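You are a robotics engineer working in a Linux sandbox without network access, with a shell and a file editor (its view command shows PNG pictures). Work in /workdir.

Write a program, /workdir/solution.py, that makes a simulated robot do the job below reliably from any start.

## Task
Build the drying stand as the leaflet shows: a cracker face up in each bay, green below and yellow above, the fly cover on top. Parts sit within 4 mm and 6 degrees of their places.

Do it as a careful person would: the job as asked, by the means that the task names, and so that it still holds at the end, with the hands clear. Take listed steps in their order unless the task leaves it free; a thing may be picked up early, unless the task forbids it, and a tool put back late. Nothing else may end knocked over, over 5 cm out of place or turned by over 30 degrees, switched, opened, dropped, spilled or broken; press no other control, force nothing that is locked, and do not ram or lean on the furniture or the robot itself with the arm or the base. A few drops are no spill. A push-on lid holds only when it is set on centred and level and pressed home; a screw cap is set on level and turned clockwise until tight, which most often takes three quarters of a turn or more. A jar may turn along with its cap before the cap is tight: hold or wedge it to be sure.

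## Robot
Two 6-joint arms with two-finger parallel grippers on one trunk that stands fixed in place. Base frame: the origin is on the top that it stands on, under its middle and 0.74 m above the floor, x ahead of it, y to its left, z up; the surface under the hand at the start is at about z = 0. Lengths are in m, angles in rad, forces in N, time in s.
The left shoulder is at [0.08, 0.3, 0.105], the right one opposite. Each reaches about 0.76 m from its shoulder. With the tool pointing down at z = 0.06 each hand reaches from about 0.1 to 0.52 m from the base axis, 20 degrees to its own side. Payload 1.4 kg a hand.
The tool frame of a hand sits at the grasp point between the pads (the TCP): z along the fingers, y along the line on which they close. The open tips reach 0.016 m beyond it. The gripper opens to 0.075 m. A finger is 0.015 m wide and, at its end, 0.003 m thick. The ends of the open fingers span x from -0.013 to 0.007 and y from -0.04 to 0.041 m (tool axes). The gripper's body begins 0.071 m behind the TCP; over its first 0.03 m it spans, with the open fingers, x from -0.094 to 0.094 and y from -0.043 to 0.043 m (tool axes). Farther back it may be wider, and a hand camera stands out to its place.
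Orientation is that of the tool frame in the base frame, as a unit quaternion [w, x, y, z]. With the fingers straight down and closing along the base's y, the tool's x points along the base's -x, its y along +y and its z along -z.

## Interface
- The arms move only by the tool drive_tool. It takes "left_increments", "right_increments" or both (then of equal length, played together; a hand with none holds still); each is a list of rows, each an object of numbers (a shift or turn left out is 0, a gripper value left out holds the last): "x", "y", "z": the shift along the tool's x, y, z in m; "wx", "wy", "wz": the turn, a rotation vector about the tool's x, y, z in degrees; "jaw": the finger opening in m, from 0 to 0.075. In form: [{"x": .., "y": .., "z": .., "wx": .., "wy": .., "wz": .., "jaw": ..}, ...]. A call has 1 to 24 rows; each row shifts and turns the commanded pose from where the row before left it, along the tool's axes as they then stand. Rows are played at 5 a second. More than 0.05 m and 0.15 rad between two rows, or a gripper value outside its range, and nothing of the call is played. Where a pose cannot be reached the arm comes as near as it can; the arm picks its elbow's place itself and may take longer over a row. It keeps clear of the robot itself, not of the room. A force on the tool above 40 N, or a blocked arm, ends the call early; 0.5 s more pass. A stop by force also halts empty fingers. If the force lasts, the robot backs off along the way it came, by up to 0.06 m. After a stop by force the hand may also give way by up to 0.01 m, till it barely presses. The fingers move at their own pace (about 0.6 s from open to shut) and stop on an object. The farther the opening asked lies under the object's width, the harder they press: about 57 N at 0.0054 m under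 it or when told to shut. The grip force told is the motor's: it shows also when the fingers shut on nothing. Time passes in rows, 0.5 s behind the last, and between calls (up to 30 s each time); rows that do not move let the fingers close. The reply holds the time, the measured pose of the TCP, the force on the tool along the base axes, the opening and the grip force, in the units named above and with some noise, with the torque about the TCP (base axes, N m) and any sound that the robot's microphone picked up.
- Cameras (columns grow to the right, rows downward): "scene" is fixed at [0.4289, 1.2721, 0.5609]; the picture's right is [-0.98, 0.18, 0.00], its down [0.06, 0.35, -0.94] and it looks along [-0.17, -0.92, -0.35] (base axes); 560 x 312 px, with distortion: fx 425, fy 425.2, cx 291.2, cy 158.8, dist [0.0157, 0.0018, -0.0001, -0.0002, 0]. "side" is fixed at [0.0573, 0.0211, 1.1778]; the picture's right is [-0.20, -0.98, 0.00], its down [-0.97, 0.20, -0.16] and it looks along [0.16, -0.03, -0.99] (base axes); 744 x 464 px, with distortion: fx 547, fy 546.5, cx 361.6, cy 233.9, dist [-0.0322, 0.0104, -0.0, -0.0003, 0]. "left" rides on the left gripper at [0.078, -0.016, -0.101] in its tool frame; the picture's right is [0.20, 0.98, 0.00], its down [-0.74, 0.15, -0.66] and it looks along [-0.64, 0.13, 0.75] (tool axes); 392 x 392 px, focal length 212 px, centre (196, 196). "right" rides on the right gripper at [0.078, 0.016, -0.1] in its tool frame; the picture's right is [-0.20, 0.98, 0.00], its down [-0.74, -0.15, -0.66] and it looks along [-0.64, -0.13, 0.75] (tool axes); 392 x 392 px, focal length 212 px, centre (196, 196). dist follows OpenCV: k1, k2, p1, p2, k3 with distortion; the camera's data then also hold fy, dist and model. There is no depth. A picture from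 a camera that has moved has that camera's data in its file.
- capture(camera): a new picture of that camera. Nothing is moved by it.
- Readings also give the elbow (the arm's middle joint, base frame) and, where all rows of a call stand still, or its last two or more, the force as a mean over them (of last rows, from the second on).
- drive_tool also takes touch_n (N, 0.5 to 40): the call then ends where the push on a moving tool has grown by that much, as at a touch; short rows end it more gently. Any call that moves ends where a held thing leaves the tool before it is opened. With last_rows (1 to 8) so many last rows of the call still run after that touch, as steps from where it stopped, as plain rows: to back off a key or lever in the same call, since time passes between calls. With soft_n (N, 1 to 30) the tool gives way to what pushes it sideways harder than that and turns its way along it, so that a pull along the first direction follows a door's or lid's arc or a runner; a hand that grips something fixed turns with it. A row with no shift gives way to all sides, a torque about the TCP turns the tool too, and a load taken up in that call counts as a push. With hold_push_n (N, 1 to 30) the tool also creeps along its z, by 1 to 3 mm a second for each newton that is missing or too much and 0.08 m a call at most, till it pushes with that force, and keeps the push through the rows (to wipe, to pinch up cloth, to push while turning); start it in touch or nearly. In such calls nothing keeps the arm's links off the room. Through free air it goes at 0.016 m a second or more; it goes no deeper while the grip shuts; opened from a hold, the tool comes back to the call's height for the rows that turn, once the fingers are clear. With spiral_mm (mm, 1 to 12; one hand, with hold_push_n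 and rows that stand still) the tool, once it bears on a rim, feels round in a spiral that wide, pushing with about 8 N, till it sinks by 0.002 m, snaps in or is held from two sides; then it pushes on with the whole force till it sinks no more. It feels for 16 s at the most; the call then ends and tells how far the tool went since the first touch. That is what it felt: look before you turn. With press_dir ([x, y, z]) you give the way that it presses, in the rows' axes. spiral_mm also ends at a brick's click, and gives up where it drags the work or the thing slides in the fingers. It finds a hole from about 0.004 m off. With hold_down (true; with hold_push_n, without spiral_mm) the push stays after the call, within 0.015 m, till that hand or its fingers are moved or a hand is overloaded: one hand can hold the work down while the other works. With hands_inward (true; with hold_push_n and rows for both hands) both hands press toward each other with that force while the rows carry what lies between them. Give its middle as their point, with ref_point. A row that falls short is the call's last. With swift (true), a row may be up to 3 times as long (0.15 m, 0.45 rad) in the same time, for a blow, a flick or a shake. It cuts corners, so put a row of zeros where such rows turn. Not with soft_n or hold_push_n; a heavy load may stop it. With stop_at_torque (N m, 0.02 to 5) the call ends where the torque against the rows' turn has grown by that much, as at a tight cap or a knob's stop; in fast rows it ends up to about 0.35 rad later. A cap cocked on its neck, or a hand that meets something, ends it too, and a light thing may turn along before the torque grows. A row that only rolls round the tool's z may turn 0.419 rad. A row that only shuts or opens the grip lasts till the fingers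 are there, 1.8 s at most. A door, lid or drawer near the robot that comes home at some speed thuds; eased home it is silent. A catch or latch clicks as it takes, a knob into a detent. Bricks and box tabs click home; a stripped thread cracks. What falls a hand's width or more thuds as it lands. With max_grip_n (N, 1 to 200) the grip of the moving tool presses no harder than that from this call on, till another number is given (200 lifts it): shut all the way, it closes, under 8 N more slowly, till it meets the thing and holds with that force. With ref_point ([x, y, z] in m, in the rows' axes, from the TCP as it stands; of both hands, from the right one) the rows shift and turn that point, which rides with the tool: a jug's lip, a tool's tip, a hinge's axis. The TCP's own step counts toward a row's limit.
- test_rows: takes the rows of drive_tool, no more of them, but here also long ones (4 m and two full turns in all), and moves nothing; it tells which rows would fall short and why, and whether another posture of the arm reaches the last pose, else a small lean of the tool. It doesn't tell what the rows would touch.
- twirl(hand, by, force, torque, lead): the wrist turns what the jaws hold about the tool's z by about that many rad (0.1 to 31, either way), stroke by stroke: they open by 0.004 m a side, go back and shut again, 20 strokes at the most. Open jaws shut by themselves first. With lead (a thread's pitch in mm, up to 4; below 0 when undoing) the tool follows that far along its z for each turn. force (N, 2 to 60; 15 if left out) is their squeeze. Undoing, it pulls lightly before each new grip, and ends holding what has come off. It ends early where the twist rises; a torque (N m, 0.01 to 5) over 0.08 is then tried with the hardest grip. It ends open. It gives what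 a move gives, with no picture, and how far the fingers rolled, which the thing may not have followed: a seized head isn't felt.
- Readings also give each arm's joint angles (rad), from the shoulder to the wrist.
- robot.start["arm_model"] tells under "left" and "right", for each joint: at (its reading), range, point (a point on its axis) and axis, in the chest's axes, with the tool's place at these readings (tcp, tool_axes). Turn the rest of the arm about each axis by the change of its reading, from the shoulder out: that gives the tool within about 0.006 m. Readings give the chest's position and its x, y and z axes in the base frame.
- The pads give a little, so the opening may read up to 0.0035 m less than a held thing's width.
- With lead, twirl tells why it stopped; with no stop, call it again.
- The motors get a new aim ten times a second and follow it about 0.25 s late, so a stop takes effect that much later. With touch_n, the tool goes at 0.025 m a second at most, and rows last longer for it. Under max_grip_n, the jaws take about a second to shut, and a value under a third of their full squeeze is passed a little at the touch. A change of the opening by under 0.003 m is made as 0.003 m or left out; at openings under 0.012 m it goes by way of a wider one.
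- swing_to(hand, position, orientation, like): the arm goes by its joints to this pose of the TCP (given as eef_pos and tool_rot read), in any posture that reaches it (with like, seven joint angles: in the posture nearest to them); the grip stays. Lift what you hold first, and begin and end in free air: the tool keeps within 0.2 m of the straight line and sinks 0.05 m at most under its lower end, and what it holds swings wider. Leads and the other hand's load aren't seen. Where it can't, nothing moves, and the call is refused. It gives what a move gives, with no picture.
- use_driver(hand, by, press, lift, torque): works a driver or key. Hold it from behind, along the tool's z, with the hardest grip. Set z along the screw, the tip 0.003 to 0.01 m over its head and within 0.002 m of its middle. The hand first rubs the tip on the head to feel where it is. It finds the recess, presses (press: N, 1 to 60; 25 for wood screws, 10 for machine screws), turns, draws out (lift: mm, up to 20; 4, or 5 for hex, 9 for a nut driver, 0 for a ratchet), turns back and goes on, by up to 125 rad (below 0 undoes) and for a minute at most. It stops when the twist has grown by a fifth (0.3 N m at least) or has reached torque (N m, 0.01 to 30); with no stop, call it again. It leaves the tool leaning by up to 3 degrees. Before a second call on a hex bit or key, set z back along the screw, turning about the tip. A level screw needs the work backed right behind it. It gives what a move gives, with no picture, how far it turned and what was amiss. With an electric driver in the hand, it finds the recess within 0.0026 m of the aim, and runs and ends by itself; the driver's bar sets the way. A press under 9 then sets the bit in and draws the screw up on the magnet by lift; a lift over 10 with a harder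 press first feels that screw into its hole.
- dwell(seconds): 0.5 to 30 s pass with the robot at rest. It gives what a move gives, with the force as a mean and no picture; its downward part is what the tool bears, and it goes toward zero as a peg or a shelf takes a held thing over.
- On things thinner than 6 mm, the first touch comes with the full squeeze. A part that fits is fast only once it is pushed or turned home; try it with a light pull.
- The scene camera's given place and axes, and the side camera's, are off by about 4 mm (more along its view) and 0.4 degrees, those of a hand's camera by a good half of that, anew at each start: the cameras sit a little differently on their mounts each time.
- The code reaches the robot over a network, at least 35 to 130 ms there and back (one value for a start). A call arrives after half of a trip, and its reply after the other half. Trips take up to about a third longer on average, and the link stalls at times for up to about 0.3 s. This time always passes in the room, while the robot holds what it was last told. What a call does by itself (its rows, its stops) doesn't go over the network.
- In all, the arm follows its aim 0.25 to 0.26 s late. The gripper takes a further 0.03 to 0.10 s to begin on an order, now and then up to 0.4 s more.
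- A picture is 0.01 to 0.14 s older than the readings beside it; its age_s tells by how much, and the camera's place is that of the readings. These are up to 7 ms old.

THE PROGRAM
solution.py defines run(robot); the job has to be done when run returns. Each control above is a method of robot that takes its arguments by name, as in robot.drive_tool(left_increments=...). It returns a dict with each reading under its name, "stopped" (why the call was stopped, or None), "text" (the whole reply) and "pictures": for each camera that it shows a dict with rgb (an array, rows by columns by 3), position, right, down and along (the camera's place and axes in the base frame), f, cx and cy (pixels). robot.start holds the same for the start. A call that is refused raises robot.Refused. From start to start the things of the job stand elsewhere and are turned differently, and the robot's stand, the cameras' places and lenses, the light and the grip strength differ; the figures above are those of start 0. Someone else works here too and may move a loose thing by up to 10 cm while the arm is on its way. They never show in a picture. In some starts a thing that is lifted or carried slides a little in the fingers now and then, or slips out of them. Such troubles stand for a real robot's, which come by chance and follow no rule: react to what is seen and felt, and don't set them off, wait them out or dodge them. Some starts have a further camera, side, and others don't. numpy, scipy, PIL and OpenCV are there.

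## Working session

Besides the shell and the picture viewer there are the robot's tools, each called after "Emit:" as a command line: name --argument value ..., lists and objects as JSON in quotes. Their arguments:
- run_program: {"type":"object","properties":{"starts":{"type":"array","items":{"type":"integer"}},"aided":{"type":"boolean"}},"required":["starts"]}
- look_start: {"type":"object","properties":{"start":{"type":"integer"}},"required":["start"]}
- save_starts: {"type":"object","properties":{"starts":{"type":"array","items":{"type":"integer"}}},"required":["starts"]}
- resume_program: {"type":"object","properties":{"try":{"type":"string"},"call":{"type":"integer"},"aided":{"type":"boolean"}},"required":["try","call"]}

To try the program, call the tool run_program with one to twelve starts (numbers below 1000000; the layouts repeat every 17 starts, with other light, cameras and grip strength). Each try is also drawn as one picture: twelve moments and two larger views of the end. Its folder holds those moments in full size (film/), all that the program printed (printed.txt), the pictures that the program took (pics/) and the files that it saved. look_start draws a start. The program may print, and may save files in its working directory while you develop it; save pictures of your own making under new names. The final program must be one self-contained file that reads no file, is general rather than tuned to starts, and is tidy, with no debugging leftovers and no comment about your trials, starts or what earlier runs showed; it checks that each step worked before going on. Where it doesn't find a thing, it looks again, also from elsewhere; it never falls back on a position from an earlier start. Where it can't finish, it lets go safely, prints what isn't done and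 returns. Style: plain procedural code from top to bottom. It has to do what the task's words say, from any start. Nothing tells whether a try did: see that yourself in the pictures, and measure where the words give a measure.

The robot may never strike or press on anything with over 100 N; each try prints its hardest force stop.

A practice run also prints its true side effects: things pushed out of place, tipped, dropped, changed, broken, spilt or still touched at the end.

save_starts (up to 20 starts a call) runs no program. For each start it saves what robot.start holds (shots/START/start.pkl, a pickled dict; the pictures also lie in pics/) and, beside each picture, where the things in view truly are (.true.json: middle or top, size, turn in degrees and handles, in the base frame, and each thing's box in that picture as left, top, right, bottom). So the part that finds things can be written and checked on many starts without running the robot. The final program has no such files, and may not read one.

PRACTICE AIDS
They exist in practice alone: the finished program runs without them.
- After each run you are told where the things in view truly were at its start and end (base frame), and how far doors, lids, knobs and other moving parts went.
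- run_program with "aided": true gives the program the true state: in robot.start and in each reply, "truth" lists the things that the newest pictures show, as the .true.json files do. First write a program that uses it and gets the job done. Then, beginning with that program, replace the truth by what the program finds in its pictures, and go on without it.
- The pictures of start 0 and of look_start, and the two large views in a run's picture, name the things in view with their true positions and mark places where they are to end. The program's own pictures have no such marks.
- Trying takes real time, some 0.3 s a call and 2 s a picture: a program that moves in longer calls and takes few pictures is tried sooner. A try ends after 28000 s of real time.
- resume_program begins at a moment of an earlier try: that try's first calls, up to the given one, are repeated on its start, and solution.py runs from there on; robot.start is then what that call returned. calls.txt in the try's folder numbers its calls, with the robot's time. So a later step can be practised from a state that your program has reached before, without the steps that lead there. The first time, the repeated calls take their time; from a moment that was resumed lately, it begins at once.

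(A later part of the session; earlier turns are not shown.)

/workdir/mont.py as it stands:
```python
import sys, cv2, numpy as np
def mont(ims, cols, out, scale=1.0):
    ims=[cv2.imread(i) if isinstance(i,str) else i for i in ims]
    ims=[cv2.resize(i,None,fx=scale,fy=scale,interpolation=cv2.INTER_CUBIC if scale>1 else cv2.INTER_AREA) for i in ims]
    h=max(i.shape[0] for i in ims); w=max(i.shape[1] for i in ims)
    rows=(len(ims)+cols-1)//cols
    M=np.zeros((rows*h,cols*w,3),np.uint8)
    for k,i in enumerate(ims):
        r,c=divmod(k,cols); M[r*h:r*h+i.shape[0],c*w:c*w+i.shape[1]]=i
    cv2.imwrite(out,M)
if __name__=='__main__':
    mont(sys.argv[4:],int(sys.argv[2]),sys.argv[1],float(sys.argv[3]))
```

View /workdir/v/a.png

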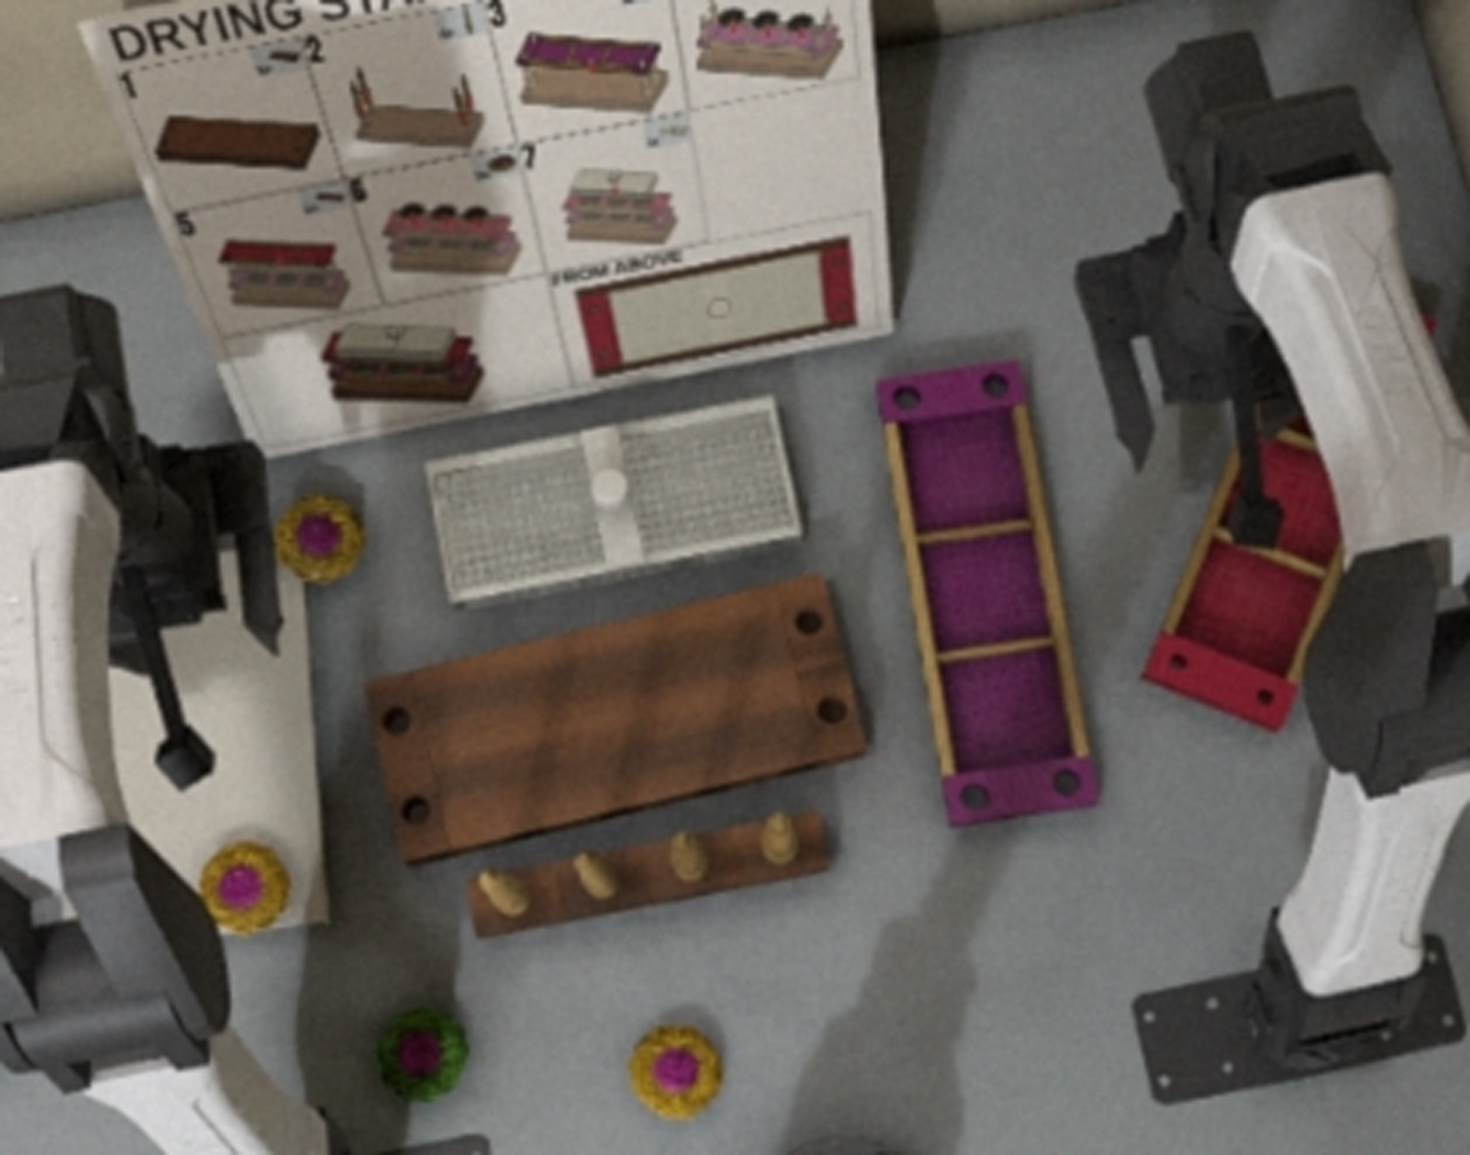

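View /workdir/v/b.png

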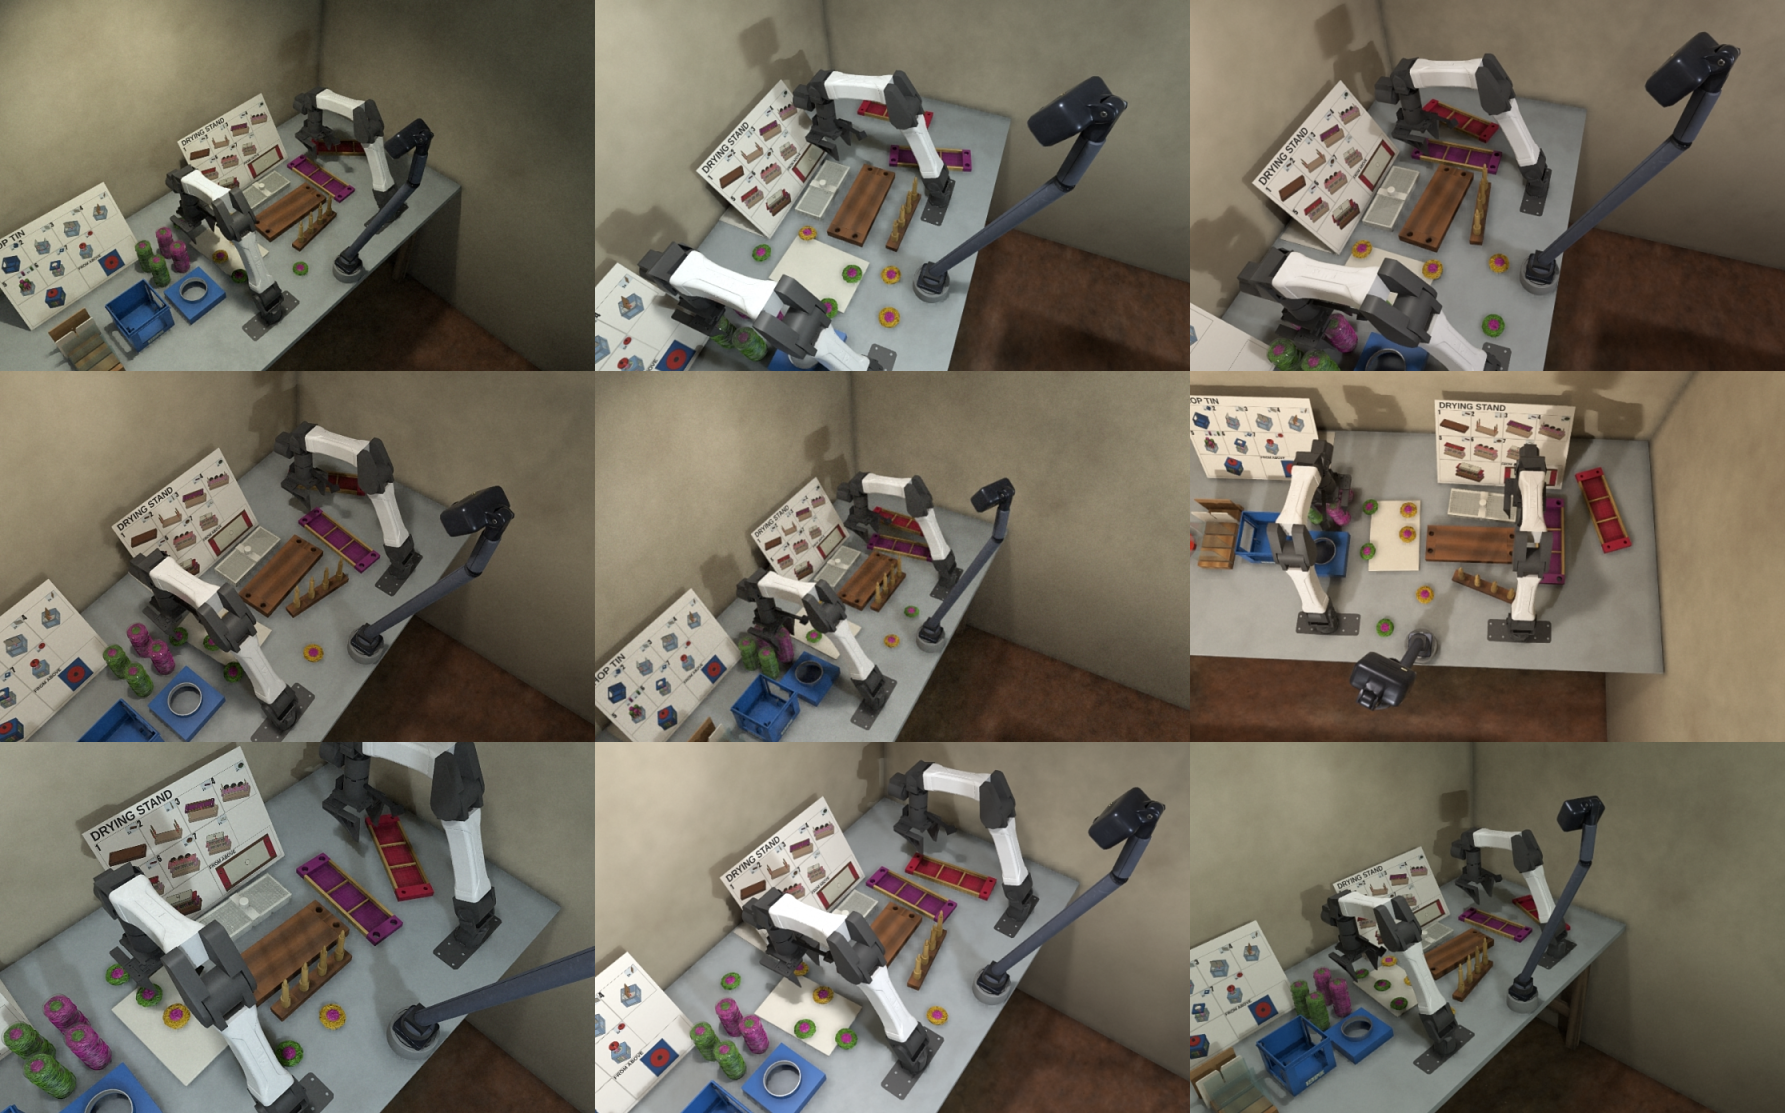

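View /workdir/v/c.png

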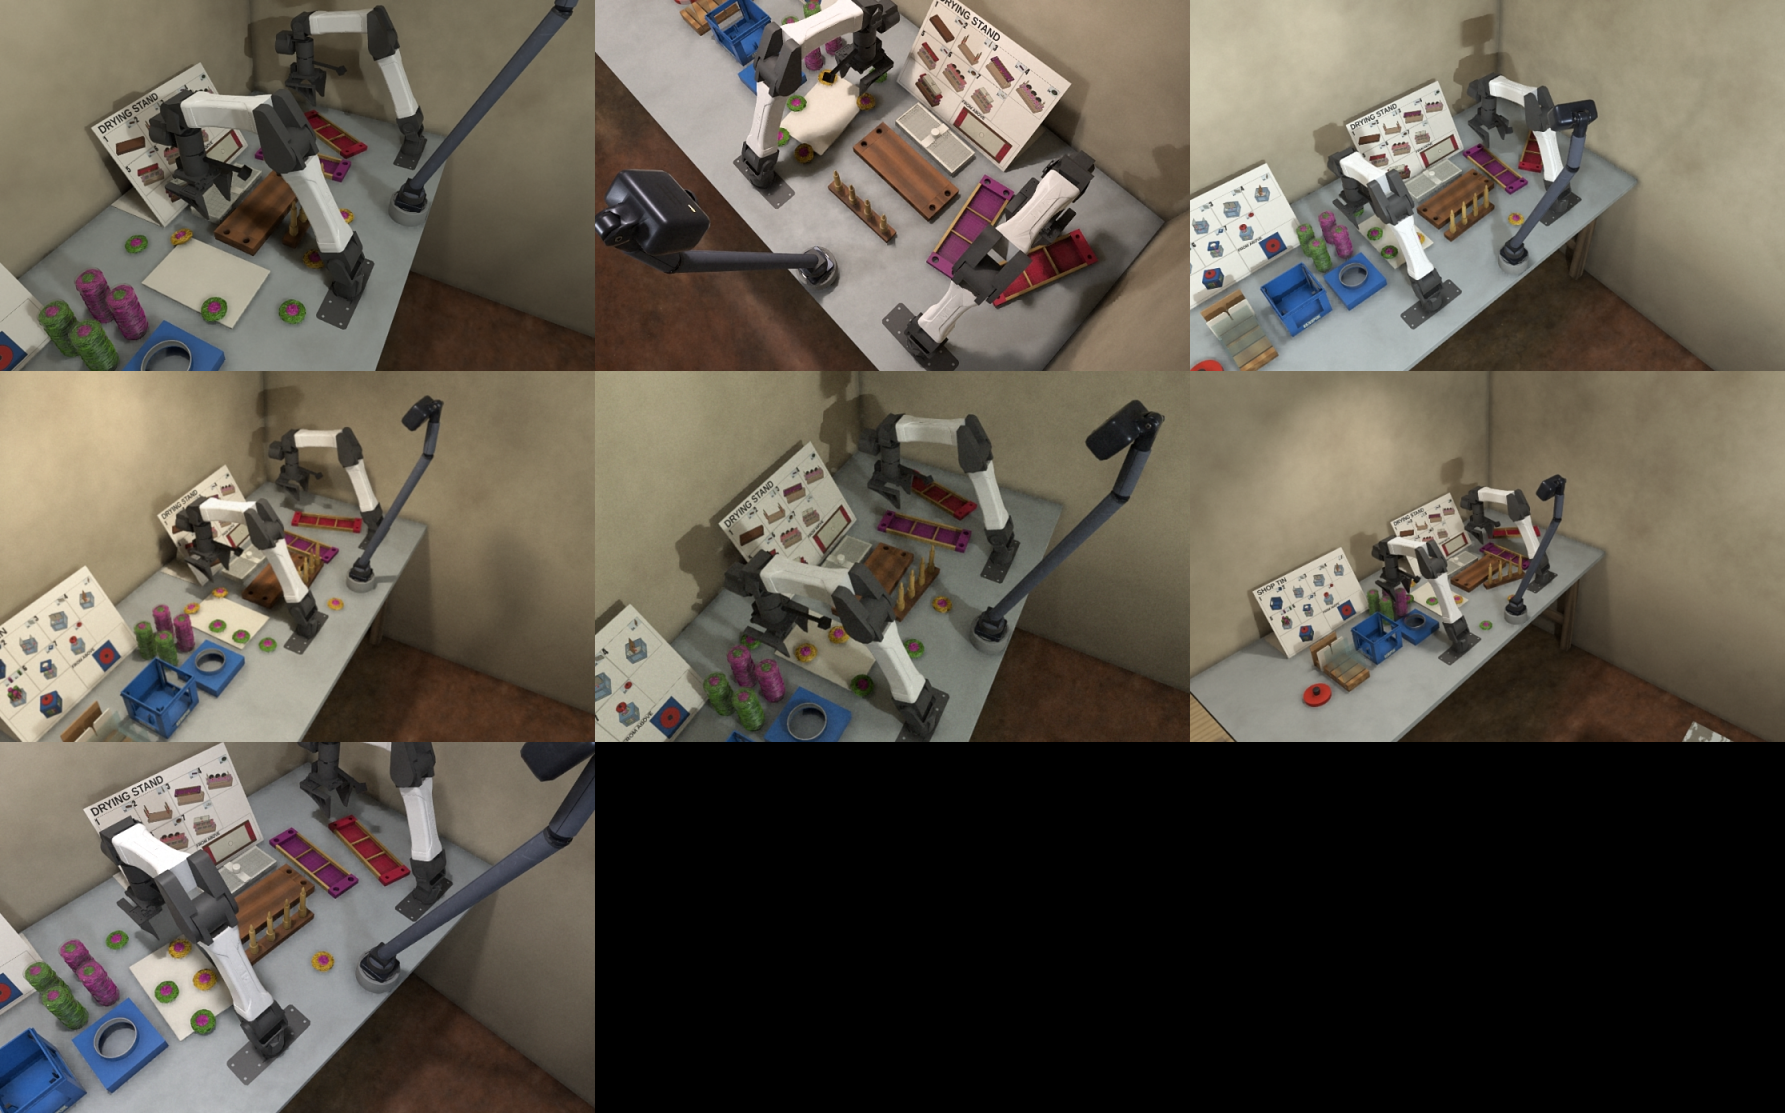

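```bash
cd /workdir; python3 mont.py v/b.png 4 0.8 shots/{1,2,3,4,5,6,7,8,9,10,11,12,13,14,15,16}/pics/000_scene.png
cat > tr.py <<'E'
import json,glob,pickle,numpy as np
def truth(s):
    T=[]
    for f in glob.glob(f'shots/{s}/pics/*.true.json'):
        for t in json.load(open(f))['things']:
            if not any(t['name']==u['name'] and t['centre']==u['centre'] for u in T): T.append(t)
    return sorted(T,key=lambda t:t['name'])
if __name__=='__main__':
  for s in range(17):
    st=pickle.load(open(f'shots/{s}/start.pkl','rb'))
    print('==',s,'scene',st['pictures']['scene']['position'],st['pictures']['scene']['f'],st['pictures']['scene']['rgb'].shape,'side',st['pictures']['side']['position'] if 'side' in st['pictures'] else None, st['left_eef_pos'],st['right_eef_pos'], st['arm_model']['left']['point'][1])
    d={}
    for t in truth(s):
        d.setdefault(t['name'],[]).append(f"({t['centre'][0]:.3f},{t['centre'][1]:.3f},{t['centre'][2]:.3f} y{t['yaw']:.0f}"+(f" t{t['tilt']}" if t['tilt'] else '')+')')
    print('; '.join(k.replace('small ','').replace(' cracker','').replace('drying stand ','').replace(' net frame','').replace('bamboo ','').replace('white fly ','')+' '+''.join(v) for k,v in d.items()))
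E
python3 tr.py
```

```text
== 0 scene [0.4289 1.2721 0.5609] 425.0 (312, 560, 3) side [0.0573 0.0211 1.1778] [0.3936, 0.2963, 0.1114] [0.3967, -0.297, 0.1187] [0.08, 0.2998, 0.0]
post (0.229,0.156,0.069 y-91)(0.228,0.101,0.069 y-91)(0.227,0.046,0.069 y-91)(0.226,-0.009,0.069 y-91); cracker board (0.370,0.343,0.004 y-96); base (0.327,0.075,0.014 y-88); pink sleeve (0.411,0.493,0.063 y-90); purple (0.363,-0.169,0.008 y-3); red (0.383,-0.375,0.008 y146); green (0.242,0.401,0.012 y-59 t13)(0.148,0.231,0.006 y118)(0.502,0.386,0.013 y159 t15); yellow (0.270,0.320,0.014 y174)(0.108,0.080,0.006 y12)(0.483,0.237,0.012 y117 t12); cover (0.465,0.049,0.026 y90)
== 1 scene [-0.5215  0.923   0.4675] 425.0 (312, 560, 3) side [-0.5566  0.8194  1.405 ] [0.3965, 0.2967, 0.1102] [0.3974, -0.297, 0.1187] [0.08, 0.2998, 0.0]
post (0.193,0.031,0.069 y-85)(0.198,-0.024,0.069 y-85)(0.203,-0.078,0.069 y-85)(0.209,-0.133,0.069 y-85); cracker board (0.362,0.227,0.004 y-86); base (0.331,-0.044,0.014 y-91); pink sleeve (0.411,0.393,0.063 y-90); purple (0.375,-0.266,0.008 y1); red (0.428,-0.480,0.008 y-136); green (0.239,0.282,0.014 y105)(0.119,0.108,0.006 y103)(0.577,0.282,0.006 y35); yellow (0.348,0.276,0.014 y-36)(0.365,0.184,0.014 y14)(0.457,0.130,0.011 y-158 t10); cover (0.478,-0.040,0.026 y-90)
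== 2 scene [-0.7121  0.7166  0.6837] 425.0 (312, 560, 3) side [-0.0231  0.4236  0.9868] [0.3985, 0.2968, 0.1481] [0.397, -0.2973, 0.1181] [0.08, 0.2998, 0.0]
post (0.142,-0.094,0.069 y-92)(0.140,-0.149,0.069 y-92)(0.138,-0.204,0.069 y-92)(0.137,-0.259,0.069 y-92); base (0.286,-0.190,0.014 y-90); green sleeve (0.361,0.325,0.063 y-90)(0.443,0.325,0.063 y-90); purple (0.139,-0.462,0.008 y16); red (0.340,-0.644,0.008 y2); green (0.241,0.165,0.012 y4 t14)(0.219,0.049,0.014 y-4)(0.502,0.084,0.006 y91); yellow (0.114,0.010,0.006 y-155)(0.077,0.126,0.006 y-178)(0.402,-0.023,0.013 y114 t14); cover (0.431,-0.195,0.026 y-90)
== 3 scene [-0.4938  0.5922  0.4531] 425.0 (312, 560, 3) side [0.0218 0.517  0.9734] [0.3976, 0.2969, 0.1096] [0.3981, -0.2963, 0.1178] [0.08, 0.2998, 0.0]
post (0.192,-0.081,0.069 y-82)(0.200,-0.135,0.069 y-82)(0.208,-0.190,0.069 y-82)(0.215,-0.244,0.069 y-82); base (0.333,-0.149,0.014 y-94); green sleeve (0.411,0.375,0.063 y-90); pink sleeve (0.411,0.293,0.063 y-90); purple (0.346,-0.369,0.008 y1); red (0.396,-0.541,0.008 y165); green (0.082,0.158,0.006 y-120)(0.364,0.200,0.014 y163)(0.518,0.207,0.012 y-73 t13); yellow (0.277,0.057,0.014 y-104)(0.110,-0.014,0.006 y-84)(0.487,0.053,0.014 y-107); cover (0.478,-0.140,0.026 y-90)
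== 4 scene [-0.2497  0.6963  0.5599] 425.0 (312, 560, 3) side [-0.2039  0.6047  1.2744] [0.3978, 0.297, 0.1099] [0.3978, -0.2969, 0.1179] [0.08, 0.2999, 0.0]
post (0.234,0.018,0.069 y-105)(0.220,-0.035,0.069 y-105)(0.206,-0.088,0.069 y-105)(0.191,-0.142,0.069 y-105); cracker board (0.359,0.215,0.004 y-84); base (0.345,-0.049,0.014 y-89); pink sleeve (0.411,0.393,0.063 y-90); purple (0.289,-0.282,0.008 y-9); red (0.478,-0.479,0.008 y29); green (0.247,0.290,0.013 y-82 t15)(0.355,0.258,0.014 y-14)(0.445,0.309,0.014 y-130 t17); yellow (0.107,0.104,0.006 y-173)(0.363,0.172,0.014 y16)(0.461,0.154,0.014 y-102); cover (0.478,-0.040,0.026 y-90)
== 5 scene [-0.4437  0.5896  0.493 ] 425.0 (312, 560, 3) side [-0.361   1.0257  1.3982] [0.3968, 0.2969, 0.1072] [0.3976, -0.2967, 0.1184] [0.08, 0.2998, 0.0]
post (0.243,-0.061,0.069 y-92)(0.242,-0.116,0.069 y-92)(0.240,-0.171,0.069 y-92)(0.238,-0.226,0.069 y-92); base (0.340,-0.156,0.014 y-91); green sleeve (0.411,0.375,0.063 y-90); pink sleeve (0.411,0.293,0.063 y-90); purple (0.308,-0.399,0.008 y11); red (0.395,-0.553,0.008 y2); green (0.118,-0.093,0.006 y43)(0.371,0.181,0.014 y-23)(0.480,0.217,0.014 y115 t17); yellow (0.121,0.064,0.006 y68)(0.332,0.091,0.014 y-129)(0.466,0.035,0.011 y-150 t11); cover (0.482,-0.161,0.026 y-88)
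== 6 scene [-0.3984  1.0035  0.5475] 425.0 (312, 560, 3) side [-0.1531 -0.1824  1.531 ] [0.3963, 0.2966, 0.1102] [0.3967, -0.2963, 0.1189] [0.08, 0.2998, 0.0]
post (0.221,-0.113,0.069 y-110)(0.202,-0.165,0.069 y-110)(0.184,-0.217,0.069 y-110)(0.165,-0.269,0.069 y-110); base (0.334,-0.139,0.014 y-90); green sleeve (0.411,0.375,0.063 y-90); pink sleeve (0.411,0.293,0.063 y-90); purple (0.360,-0.395,0.008 y0); red (0.476,-0.572,0.008 y-162); green (0.299,0.197,0.013 y-21 t16)(0.054,0.119,0.006 y-19)(0.453,0.205,0.013 y-137 t16); yellow (0.165,0.002,0.006 y23)(0.362,0.071,0.014 y13)(0.447,0.076,0.014 y83); cover (0.469,-0.172,0.026 y85)
== 7 scene [0.526  1.16   0.6751] 425.0 (312, 560, 3) side [-0.0914  0.4395  0.948 ] [0.3977, 0.2963, 0.1086] [0.3982, -0.2967, 0.1168] [0.08, 0.2998, 0.0]
post (0.228,0.143,0.069 y-90)(0.228,0.088,0.069 y-90)(0.228,0.033,0.069 y-90)(0.228,-0.022,0.069 y-90); cracker board (0.368,0.328,0.004 y-86); base (0.325,0.048,0.014 y-92); pink sleeve (0.411,0.493,0.063 y-90); purple (0.338,-0.176,0.008 y-5); red (0.342,-0.378,0.008 y-32); green (0.548,0.359,0.006 y-169)(0.149,0.208,0.006 y-151)(0.453,0.339,0.014 y33); yellow (0.144,0.084,0.006 y-35)(0.371,0.325,0.014 y-7)(0.490,0.239,0.011 y87 t11); cover (0.481,0.038,0.026 y-92)
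== 8 scene [-0.3618  0.6855  0.4554] 425.0 (312, 560, 3) side [-0.1705  0.7545  1.1833] [0.398, 0.2963, 0.1072] [0.3972, -0.2969, 0.1182] [0.08, 0.2998, 0.0]
post (0.184,0.094,0.069 y-80)(0.193,0.040,0.069 y-80)(0.203,-0.014,0.069 y-80)(0.212,-0.068,0.069 y-80); cracker board (0.371,0.343,0.004 y-85); base (0.337,0.052,0.014 y-87); pink sleeve (0.411,0.493,0.063 y-90); purple (0.376,-0.168,0.008 y0); red (0.313,-0.314,0.008 y9); green (0.234,0.352,0.011 y159 t12)(0.341,0.393,0.014 y30)(0.612,0.399,0.006 y102); yellow (0.365,0.286,0.014 y-160)(0.078,0.156,0.006 y155)(0.480,0.258,0.012 y171 t12); cover (0.476,0.042,0.026 y-88)
== 9 scene [-0.5195  0.8819  0.4225] 425.0 (312, 560, 3) side [-0.6537  0.9983  1.069 ] [0.3973, 0.2969, 0.1098] [0.3981, -0.2965, 0.1178] [0.08, 0.2998, 0.0]
post (0.175,0.098,0.069 y-79)(0.185,0.044,0.069 y-79)(0.196,-0.010,0.069 y-79)(0.206,-0.064,0.069 y-79); cracker board (0.375,0.212,0.004 y-94); base (0.338,-0.055,0.014 y-95); pink sleeve (0.411,0.393,0.063 y-90); purple (0.351,-0.304,0.008 y5); red (0.253,-0.482,0.008 y-22); green (0.294,0.262,0.014 y-94)(0.404,0.236,0.014 y168)(0.512,0.240,0.012 y-35 t12); yellow (0.155,0.191,0.006 y-124)(0.346,0.152,0.014 y-140)(0.487,0.134,0.014 y93); cover (0.478,-0.040,0.026 y-90)
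== 10 scene [0.521  0.9358 0.5662] 341.5 (312, 560, 3) side [-0.0616  0.8229  0.7377] [0.3989, 0.2967, 0.1105] [0.3979, -0.2969, 0.1174] [0.08, 0.2998, 0.0]
post (0.233,0.223,0.069 y-90)(0.233,0.168,0.069 y-90)(0.233,0.113,0.069 y-90)(0.233,0.058,0.069 y-90); cracker board (0.356,0.422,0.004 y-90); base (0.347,0.169,0.014 y-92); post holder (0.233,0.141,0.010 y-90); purple (0.354,-0.083,0.008 y2); red (0.342,-0.270,0.008 y-29); green (0.142,0.411,0.006 y-17)(0.289,0.485,0.014 y-76)(0.573,0.419,0.006 y-55); yellow (0.157,0.260,0.006 y-11)(0.148,0.093,0.006 y-126)(0.483,0.353,0.013 y-154 t15); cover (0.473,0.156,0.026 y-89)
== 11 scene [-0.3467  0.7745  0.5159] 425.0 (312, 560, 3) side [-0.0517 -0.3037  1.137 ] [0.3981, 0.2972, 0.1121] [0.3947, -0.2971, 0.121] [0.08, 0.2999, 0.0]
post (0.184,0.122,0.069 y-88)(0.186,0.067,0.069 y-88)(0.188,0.013,0.069 y-88)(0.190,-0.042,0.069 y-88); cracker board (0.322,0.339,0.004 y-79); base (0.350,0.040,0.014 y-90); pink sleeve (0.411,0.493,0.063 y-90); purple (0.362,-0.193,0.008 y11); red (0.403,-0.382,0.008 y158); green (0.170,0.365,0.010 y167 t9)(0.277,0.414,0.014 y-95)(0.521,0.326,0.006 y107); yellow (0.188,0.276,0.011 y44 t10)(0.404,0.421,0.014 y95)(0.425,0.277,0.014 y-155); cover (0.480,0.053,0.026 y-92)
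== 12 scene [0.2964 0.7957 0.4368] 425.0 (312, 560, 3) side [-0.638   0.7519  1.3472] [0.3968, 0.2967, 0.1103] [0.3963, -0.2966, 0.1193] [0.08, 0.2998, 0.0]
post (0.224,0.072,0.069 y-87)(0.227,0.017,0.069 y-87)(0.229,-0.038,0.069 y-87)(0.232,-0.093,0.069 y-87); cracker board (0.362,0.227,0.004 y-90); base (0.343,-0.047,0.014 y-86); pink sleeve (0.411,0.393,0.063 y-90); purple (0.370,-0.269,0.008 y-3); red (0.347,-0.489,0.008 y-58); green (0.305,0.286,0.014 y-170)(0.548,0.261,0.006 y-91)(0.405,0.277,0.014 y114); yellow (0.125,-0.142,0.006 y19)(0.288,0.184,0.014 y-4)(0.160,0.238,0.006 y-120); cover (0.478,-0.040,0.026 y-90)
== 13 scene [-0.6905  0.9244  0.5932] 425.0 (312, 560, 3) side [-0.4393  1.2965  1.1667] [0.3976, 0.2971, 0.1102] [0.3966, -0.2969, 0.1184] [0.08, 0.2998, 0.0]
post (0.164,0.160,0.069 y-86)(0.169,0.105,0.069 y-86)(0.173,0.050,0.069 y-86)(0.177,-0.004,0.069 y-86); cracker board (0.319,0.389,0.004 y-92); base (0.276,0.126,0.014 y-89); pink sleeve (0.361,0.543,0.063 y-90); purple (0.296,-0.102,0.008 y-3); red (0.277,-0.298,0.008 y-162); green (0.139,0.415,0.006 y-31)(0.320,0.432,0.014 y-22)(0.227,0.433,0.014 y-14); yellow (0.447,0.406,0.013 y5 t15)(0.031,0.142,0.006 y-17)(0.410,0.292,0.012 y-108 t12); cover (0.416,0.092,0.026 y-92)
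== 14 scene [-0.8352  1.1306  0.6303] 425.0 (312, 560, 3) side [-0.099   0.7851  1.0923] [0.3964, 0.2969, 0.1112] [0.3967, -0.297, 0.1196] [0.08, 0.2999, 0.0]
post (0.245,0.031,0.069 y-96)(0.239,-0.023,0.069 y-96)(0.233,-0.078,0.069 y-96)(0.227,-0.133,0.069 y-96); cracker board (0.356,0.222,0.004 y-90); base (0.356,-0.024,0.014 y-90); pink sleeve (0.411,0.393,0.063 y-90); purple (0.320,-0.299,0.008 y6); red (0.362,-0.493,0.008 y163); green (0.227,0.280,0.013 y-134 t14)(0.163,0.122,0.006 y-25)(0.558,0.296,0.006 y-35); yellow (0.152,-0.047,0.006 y125)(0.356,0.179,0.014 y10)(0.403,0.266,0.014 y48); cover (0.478,-0.040,0.026 y-90)
== 15 scene [-0.4101  0.6051  0.3759] 425.0 (312, 560, 3) side [-0.9264  1.3818  1.3896] [0.3964, 0.2965, 0.1093] [0.3976, -0.2968, 0.117] [0.08, 0.2998, 0.0]
post (0.229,-0.111,0.069 y-113)(0.208,-0.161,0.069 y-113)(0.187,-0.212,0.069 y-113)(0.165,-0.263,0.069 y-112); base (0.332,-0.152,0.014 y-90); green sleeve (0.411,0.375,0.063 y-90); pink sleeve (0.411,0.293,0.063 y-90); purple (0.322,-0.368,0.008 y-179); red (0.439,-0.588,0.008 y45); green (0.351,0.159,0.014 y-96)(0.064,0.127,0.006 y-118)(0.451,0.216,0.012 y-93 t12); yellow (0.271,0.079,0.014 y-60)(0.538,0.125,0.006 y62)(0.082,-0.096,0.006 y104); cover (0.465,-0.134,0.026 y-94)
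== 16 scene [0.0062 0.9122 0.3991] 425.0 (312, 560, 3) side [-0.1951  0.4989  0.878 ] [0.397, 0.2963, 0.1097] [0.3973, -0.2965, 0.1179] [0.08, 0.2998, 0.0]
post (0.250,0.171,0.069 y-92)(0.248,0.116,0.069 y-92)(0.247,0.061,0.069 y-92)(0.245,0.006,0.069 y-92); cracker board (0.314,0.346,0.004 y-95); base (0.352,0.054,0.014 y-92); pink sleeve (0.411,0.493,0.063 y-90); purple (0.372,-0.169,0.008 y-4); red (0.290,-0.328,0.008 y-15); green (0.199,0.376,0.014 y143)(0.317,0.389,0.014 y-25)(0.537,0.393,0.006 y-8); yellow (0.116,0.064,0.006 y-98)(0.280,0.305,0.014 y-13)(0.394,0.296,0.014 y75); cover (0.479,0.029,0.026 y-89)
```

View /workdir/v/b.png

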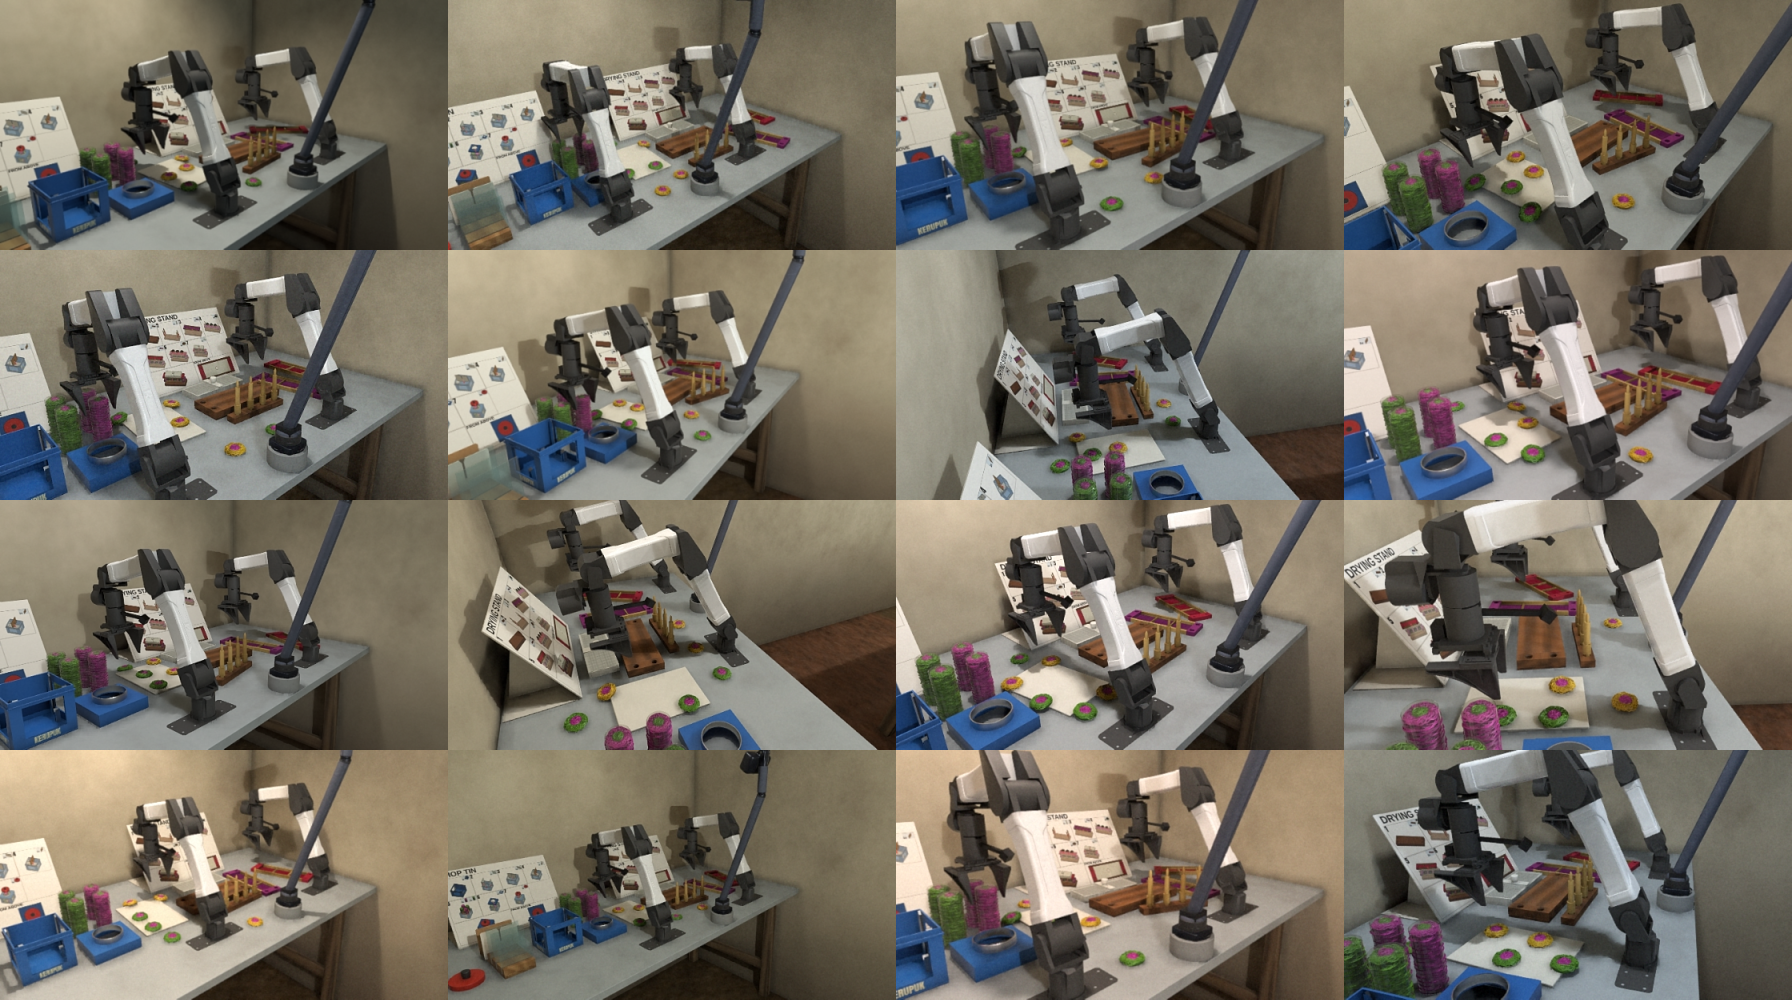

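```bash
cd /workdir; cat > kin.py <<'E'
import numpy as np, time, pickle
from scipy.spatial.transform import Rotation as Rot
def rotm(v):
    v=np.asarray(v,float); a=np.linalg.norm(v)
    if a<1e-12: return np.eye(3)
    k=v/a; K=np.array([[0,-k[2],k[1]],[k[2],0,-k[0]],[-k[1],k[0],0]])
    return np.eye(3)+np.sin(a)*K+(1-np.cos(a))*K@K
def rotv(R): return Rot.from_matrix(R).as_rotvec()
def pose(p,R=np.eye(3)):
    T=np.eye(4); T[:3,:3]=R; T[:3,3]=p; return T
def inv(T): return pose(-T[:3,:3].T@T[:3,3],T[:3,:3].T)
J6=[0,1,3,4,5,6]
class Arm:
    def __init__(s,start,h):
        m=start['arm_model'][h]; c=np.array(start['chest position'])
        s.q0=np.array(m['at'])[J6]; s.rng=np.array(m['range'])[J6]
        s.pt=np.array(m['point'])[J6]+c; s.ax=np.array(m['axis'])[J6]; s.ax/=np.linalg.norm(s.ax,axis=1)[:,None]
        R=Rot.from_matrix(np.array(m['tool_axes']).T).as_matrix()
        s.T0=pose(np.array(m['tcp'])+c,R)
    def chain(s,q):
        T=np.eye(4); P=[];A=[]
        for i in range(6):
            P.append(T[:3,:3]@s.pt[i]+T[:3,3]);A.append(T[:3,:3]@s.ax[i])
            R=rotm(s.ax[i]*(q[i]-s.q0[i])); T=T@pose(s.pt[i]-R@s.pt[i],R)
        return T@s.T0,np.array(P),np.array(A)
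    def fk(s,q): return s.chain(q)[0]
    def ik(s,T,q=None,margin=0.05):
        q=np.array(s.q0 if q is None else q,float)
        for it in range(60):
            F,P,A=s.chain(q)
            e=np.r_[T[:3,3]-F[:3,3],0.2*rotv(T[:3,:3]@F[:3,:3].T)]
            if np.linalg.norm(e)<2e-4: return q
            Jm=np.r_[np.cross(A,F[:3,3]-P).T,0.2*A.T]
            dq=Jm.T@np.linalg.solve(Jm@Jm.T+1e-4*np.eye(6),e)
            dq*=min(1,0.5/np.abs(dq).max())
            q=np.clip(q+dq,s.rng[:,0]+margin,s.rng[:,1]-margin)
        return None
DOWN=np.diag([-1.,1,-1])
def orient(yaw,lean=0,side=0):
    "yaw about z; lean>0: fingers point ahead (away from camera side)"
    return rotm([0,0,np.radians(yaw)])@rotm([0,-np.radians(lean),0])@rotm([np.radians(side),0,0])@DOWN
E
python3 -c "
from kin import *
st=pickle.load(open('shots/0/start.pkl','rb'))
a=Arm(st,'left')
print(a.fk(a.q0), orient(0,10))
T,P,A=a.chain(np.zeros(6)); print(np.round(T,4),np.round(P,4),np.round(A,4))
for lean in (-40,-30,-20,-10,0,10,20,30,45,60):
  out=[]
  for z in (0.005,0.05,0.1,0.15,0.2,0.25,0.3,0.35):
    ok=[r for r in np.arange(0.04,0.8,0.02) if a.ik(pose([0.06+r,0.3,z],orient(0,lean))) is not None]
    out.append(f'{min(ok):.2f}-{max(ok):.2f}' if ok else '    -    ')
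  print(lean,*out)
"

```

```text
[[-9.99254718e-01  1.11099598e-04 -3.86004636e-02  3.93600000e-01]
 [ 2.88738060e-04  9.99989395e-01 -4.59643313e-03  2.96200000e-01]
 [ 3.85995435e-02 -4.60415291e-03 -9.99244153e-01  1.11300000e-01]
 [ 0.00000000e+00  0.00000000e+00  0.00000000e+00  1.00000000e+00]] [[-0.98480775  0.          0.17364818]
 [ 0.          1.          0.        ]
 [-0.17364818  0.         -0.98480775]]
[[ 1.000e+00  0.000e+00  1.000e-04  6.400e-02]
 [ 1.000e-04 -0.000e+00 -1.000e+00  1.336e-01]
 [-0.000e+00  1.000e+00 -0.000e+00  6.878e-01]
 [ 0.000e+00  0.000e+00  0.000e+00  1.000e+00]] [[ 0.06    0.2999  0.064 ]
 [ 0.08    0.2999  0.1049]
 [ 0.08    0.2998  0.3689]
 [ 0.02    0.2998  0.6139]
 [-0.0195  0.2999  0.6878]
 [ 0.02    0.2646  0.6878]] [[ 0.e+00  0.e+00 -1.e+00]
 [-1.e-04  1.e+00  0.e+00]
 [-1.e-04  1.e+00  0.e+00]
 [-1.e-04  1.e+00  0.e+00]
 [-1.e+00 -1.e-04  0.e+00]
 [-1.e-04  1.e+00  0.e+00]]
-40 0.04-0.22 0.04-0.16     -         -         -         -         -         -    
-30 0.04-0.28 0.04-0.24     -         -         -         -         -         -    
-20 0.04-0.34 0.04-0.30 0.08-0.20     -         -         -         -         -    
-10 0.04-0.40 0.04-0.38 0.06-0.30     -         -         -         -         -    
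0 0.04-0.46 0.04-0.44 0.06-0.40 0.14-0.32     -         -         -         -    
10 0.04-0.50 0.04-0.48 0.06-0.46 0.10-0.42 0.20-0.30     -         -         -    
20 0.04-0.54 0.04-0.54 0.06-0.52 0.08-0.48 0.14-0.42 0.28-0.28     -         -    
30 0.08-0.60 0.04-0.58 0.06-0.56 0.08-0.52 0.10-0.50 0.16-0.44     -         -    
45 0.14-0.66 0.12-0.64 0.08-0.62 0.06-0.60 0.06-0.58 0.10-0.54 0.14-0.48 0.22-0.40
60 0.30-0.70 0.20-0.70 0.16-0.68 0.12-0.68 0.06-0.64 0.06-0.62 0.08-0.58 0.10-0.52
```

```bash
cd /workdir; cat > e1.py <<'E'
def meas(r,h):
    q=r[h+'_tool_rot']; return pose(r[h+'_eef_pos'],Rot.from_quat([q[1],q[2],q[3],q[0]]).as_matrix())
def row(A,B):
    D=inv(A)@B; w=np.degrees(rotv(D[:3,:3]))
    return dict(x=float(D[0,3]),y=float(D[1,3]),z=float(D[2,3]),wx=float(w[0]),wy=float(w[1]),wz=float(w[2]))
def run(robot):
    st=robot.start; h='right'; a=Arm(st,h)
    cmd=meas(st,h)
    def rep(tag,r):
        M=meas(r,h); q=np.array(r[h+'_joint angles'])[J6]
        qc=a.ik(cmd,q,0)
        print(tag,'t',r['t'],'d mm',np.round(1000*(M[:3,3]-cmd[:3,3]),1),'deg',np.round(np.degrees(rotv(M[:3,:3]@cmd[:3,:3].T)),2),'dq',np.round(np.degrees(q-qc),2) if qc is not None else None,'F',r[h+'_ft_force'],r['stopped'],'fk',np.round(1000*(a.fk(q)[:3,3]-M[:3,3]),1),list(r['pictures']))
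    t0=time.time()
    for i in range(3):
        r=robot.drive_tool(right_increments=[{}]); rep('zero',r)
    print(r['text']); print(r.keys()); print(time.time()-t0)
    def go(T,n,**k):
        nonlocal cmd
        rows=[];prev=cmd
        for i in range(1,n+1):
            s=i/n; B=pose(cmd[:3,3]*(1-s)+T[:3,3]*s,rotm(s*rotv(T[:3,:3]@cmd[:3,:3].T))@cmd[:3,:3]); rows.append(row(prev,B)); prev=B
        r=robot.drive_tool(right_increments=rows,**k); cmd=T; return r
    A=pose([0.35,-0.3,0.15],orient(0,25)); B=pose([0.35,-0.3,0.2],orient(0,25))
    for i in range(3):
        rep('A',go(A,5)); rep('B',go(B,5))
    rep('dwell',robot.dwell(seconds=1))
    for ax in range(3):
      for sg in (1,-1):
        for i in range(5):
            T=cmd.copy(); T[ax,3]+=0.001*sg; rep(f'step{ax} {sg}',go(T,1))
    rep('far',go(pose([0.33,0.0,0.2],orient(45,35)),12))
    rep('dwell',robot.dwell(seconds=1))
    t0=time.time(); r=robot.capture(camera='right'); print(r['text'],r.keys(),time.time()-t0)
    t0=time.time(); r=robot.capture(camera='side'); print(r['text'],time.time()-t0)
    print(robot.test_rows(right_increments=[dict(z=0.4)])['text'])
    print([m for m in dir(robot) if not m.startswith('_')])
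E
cat kin.py e1.py > solution.py
```

```text
(no output)
```

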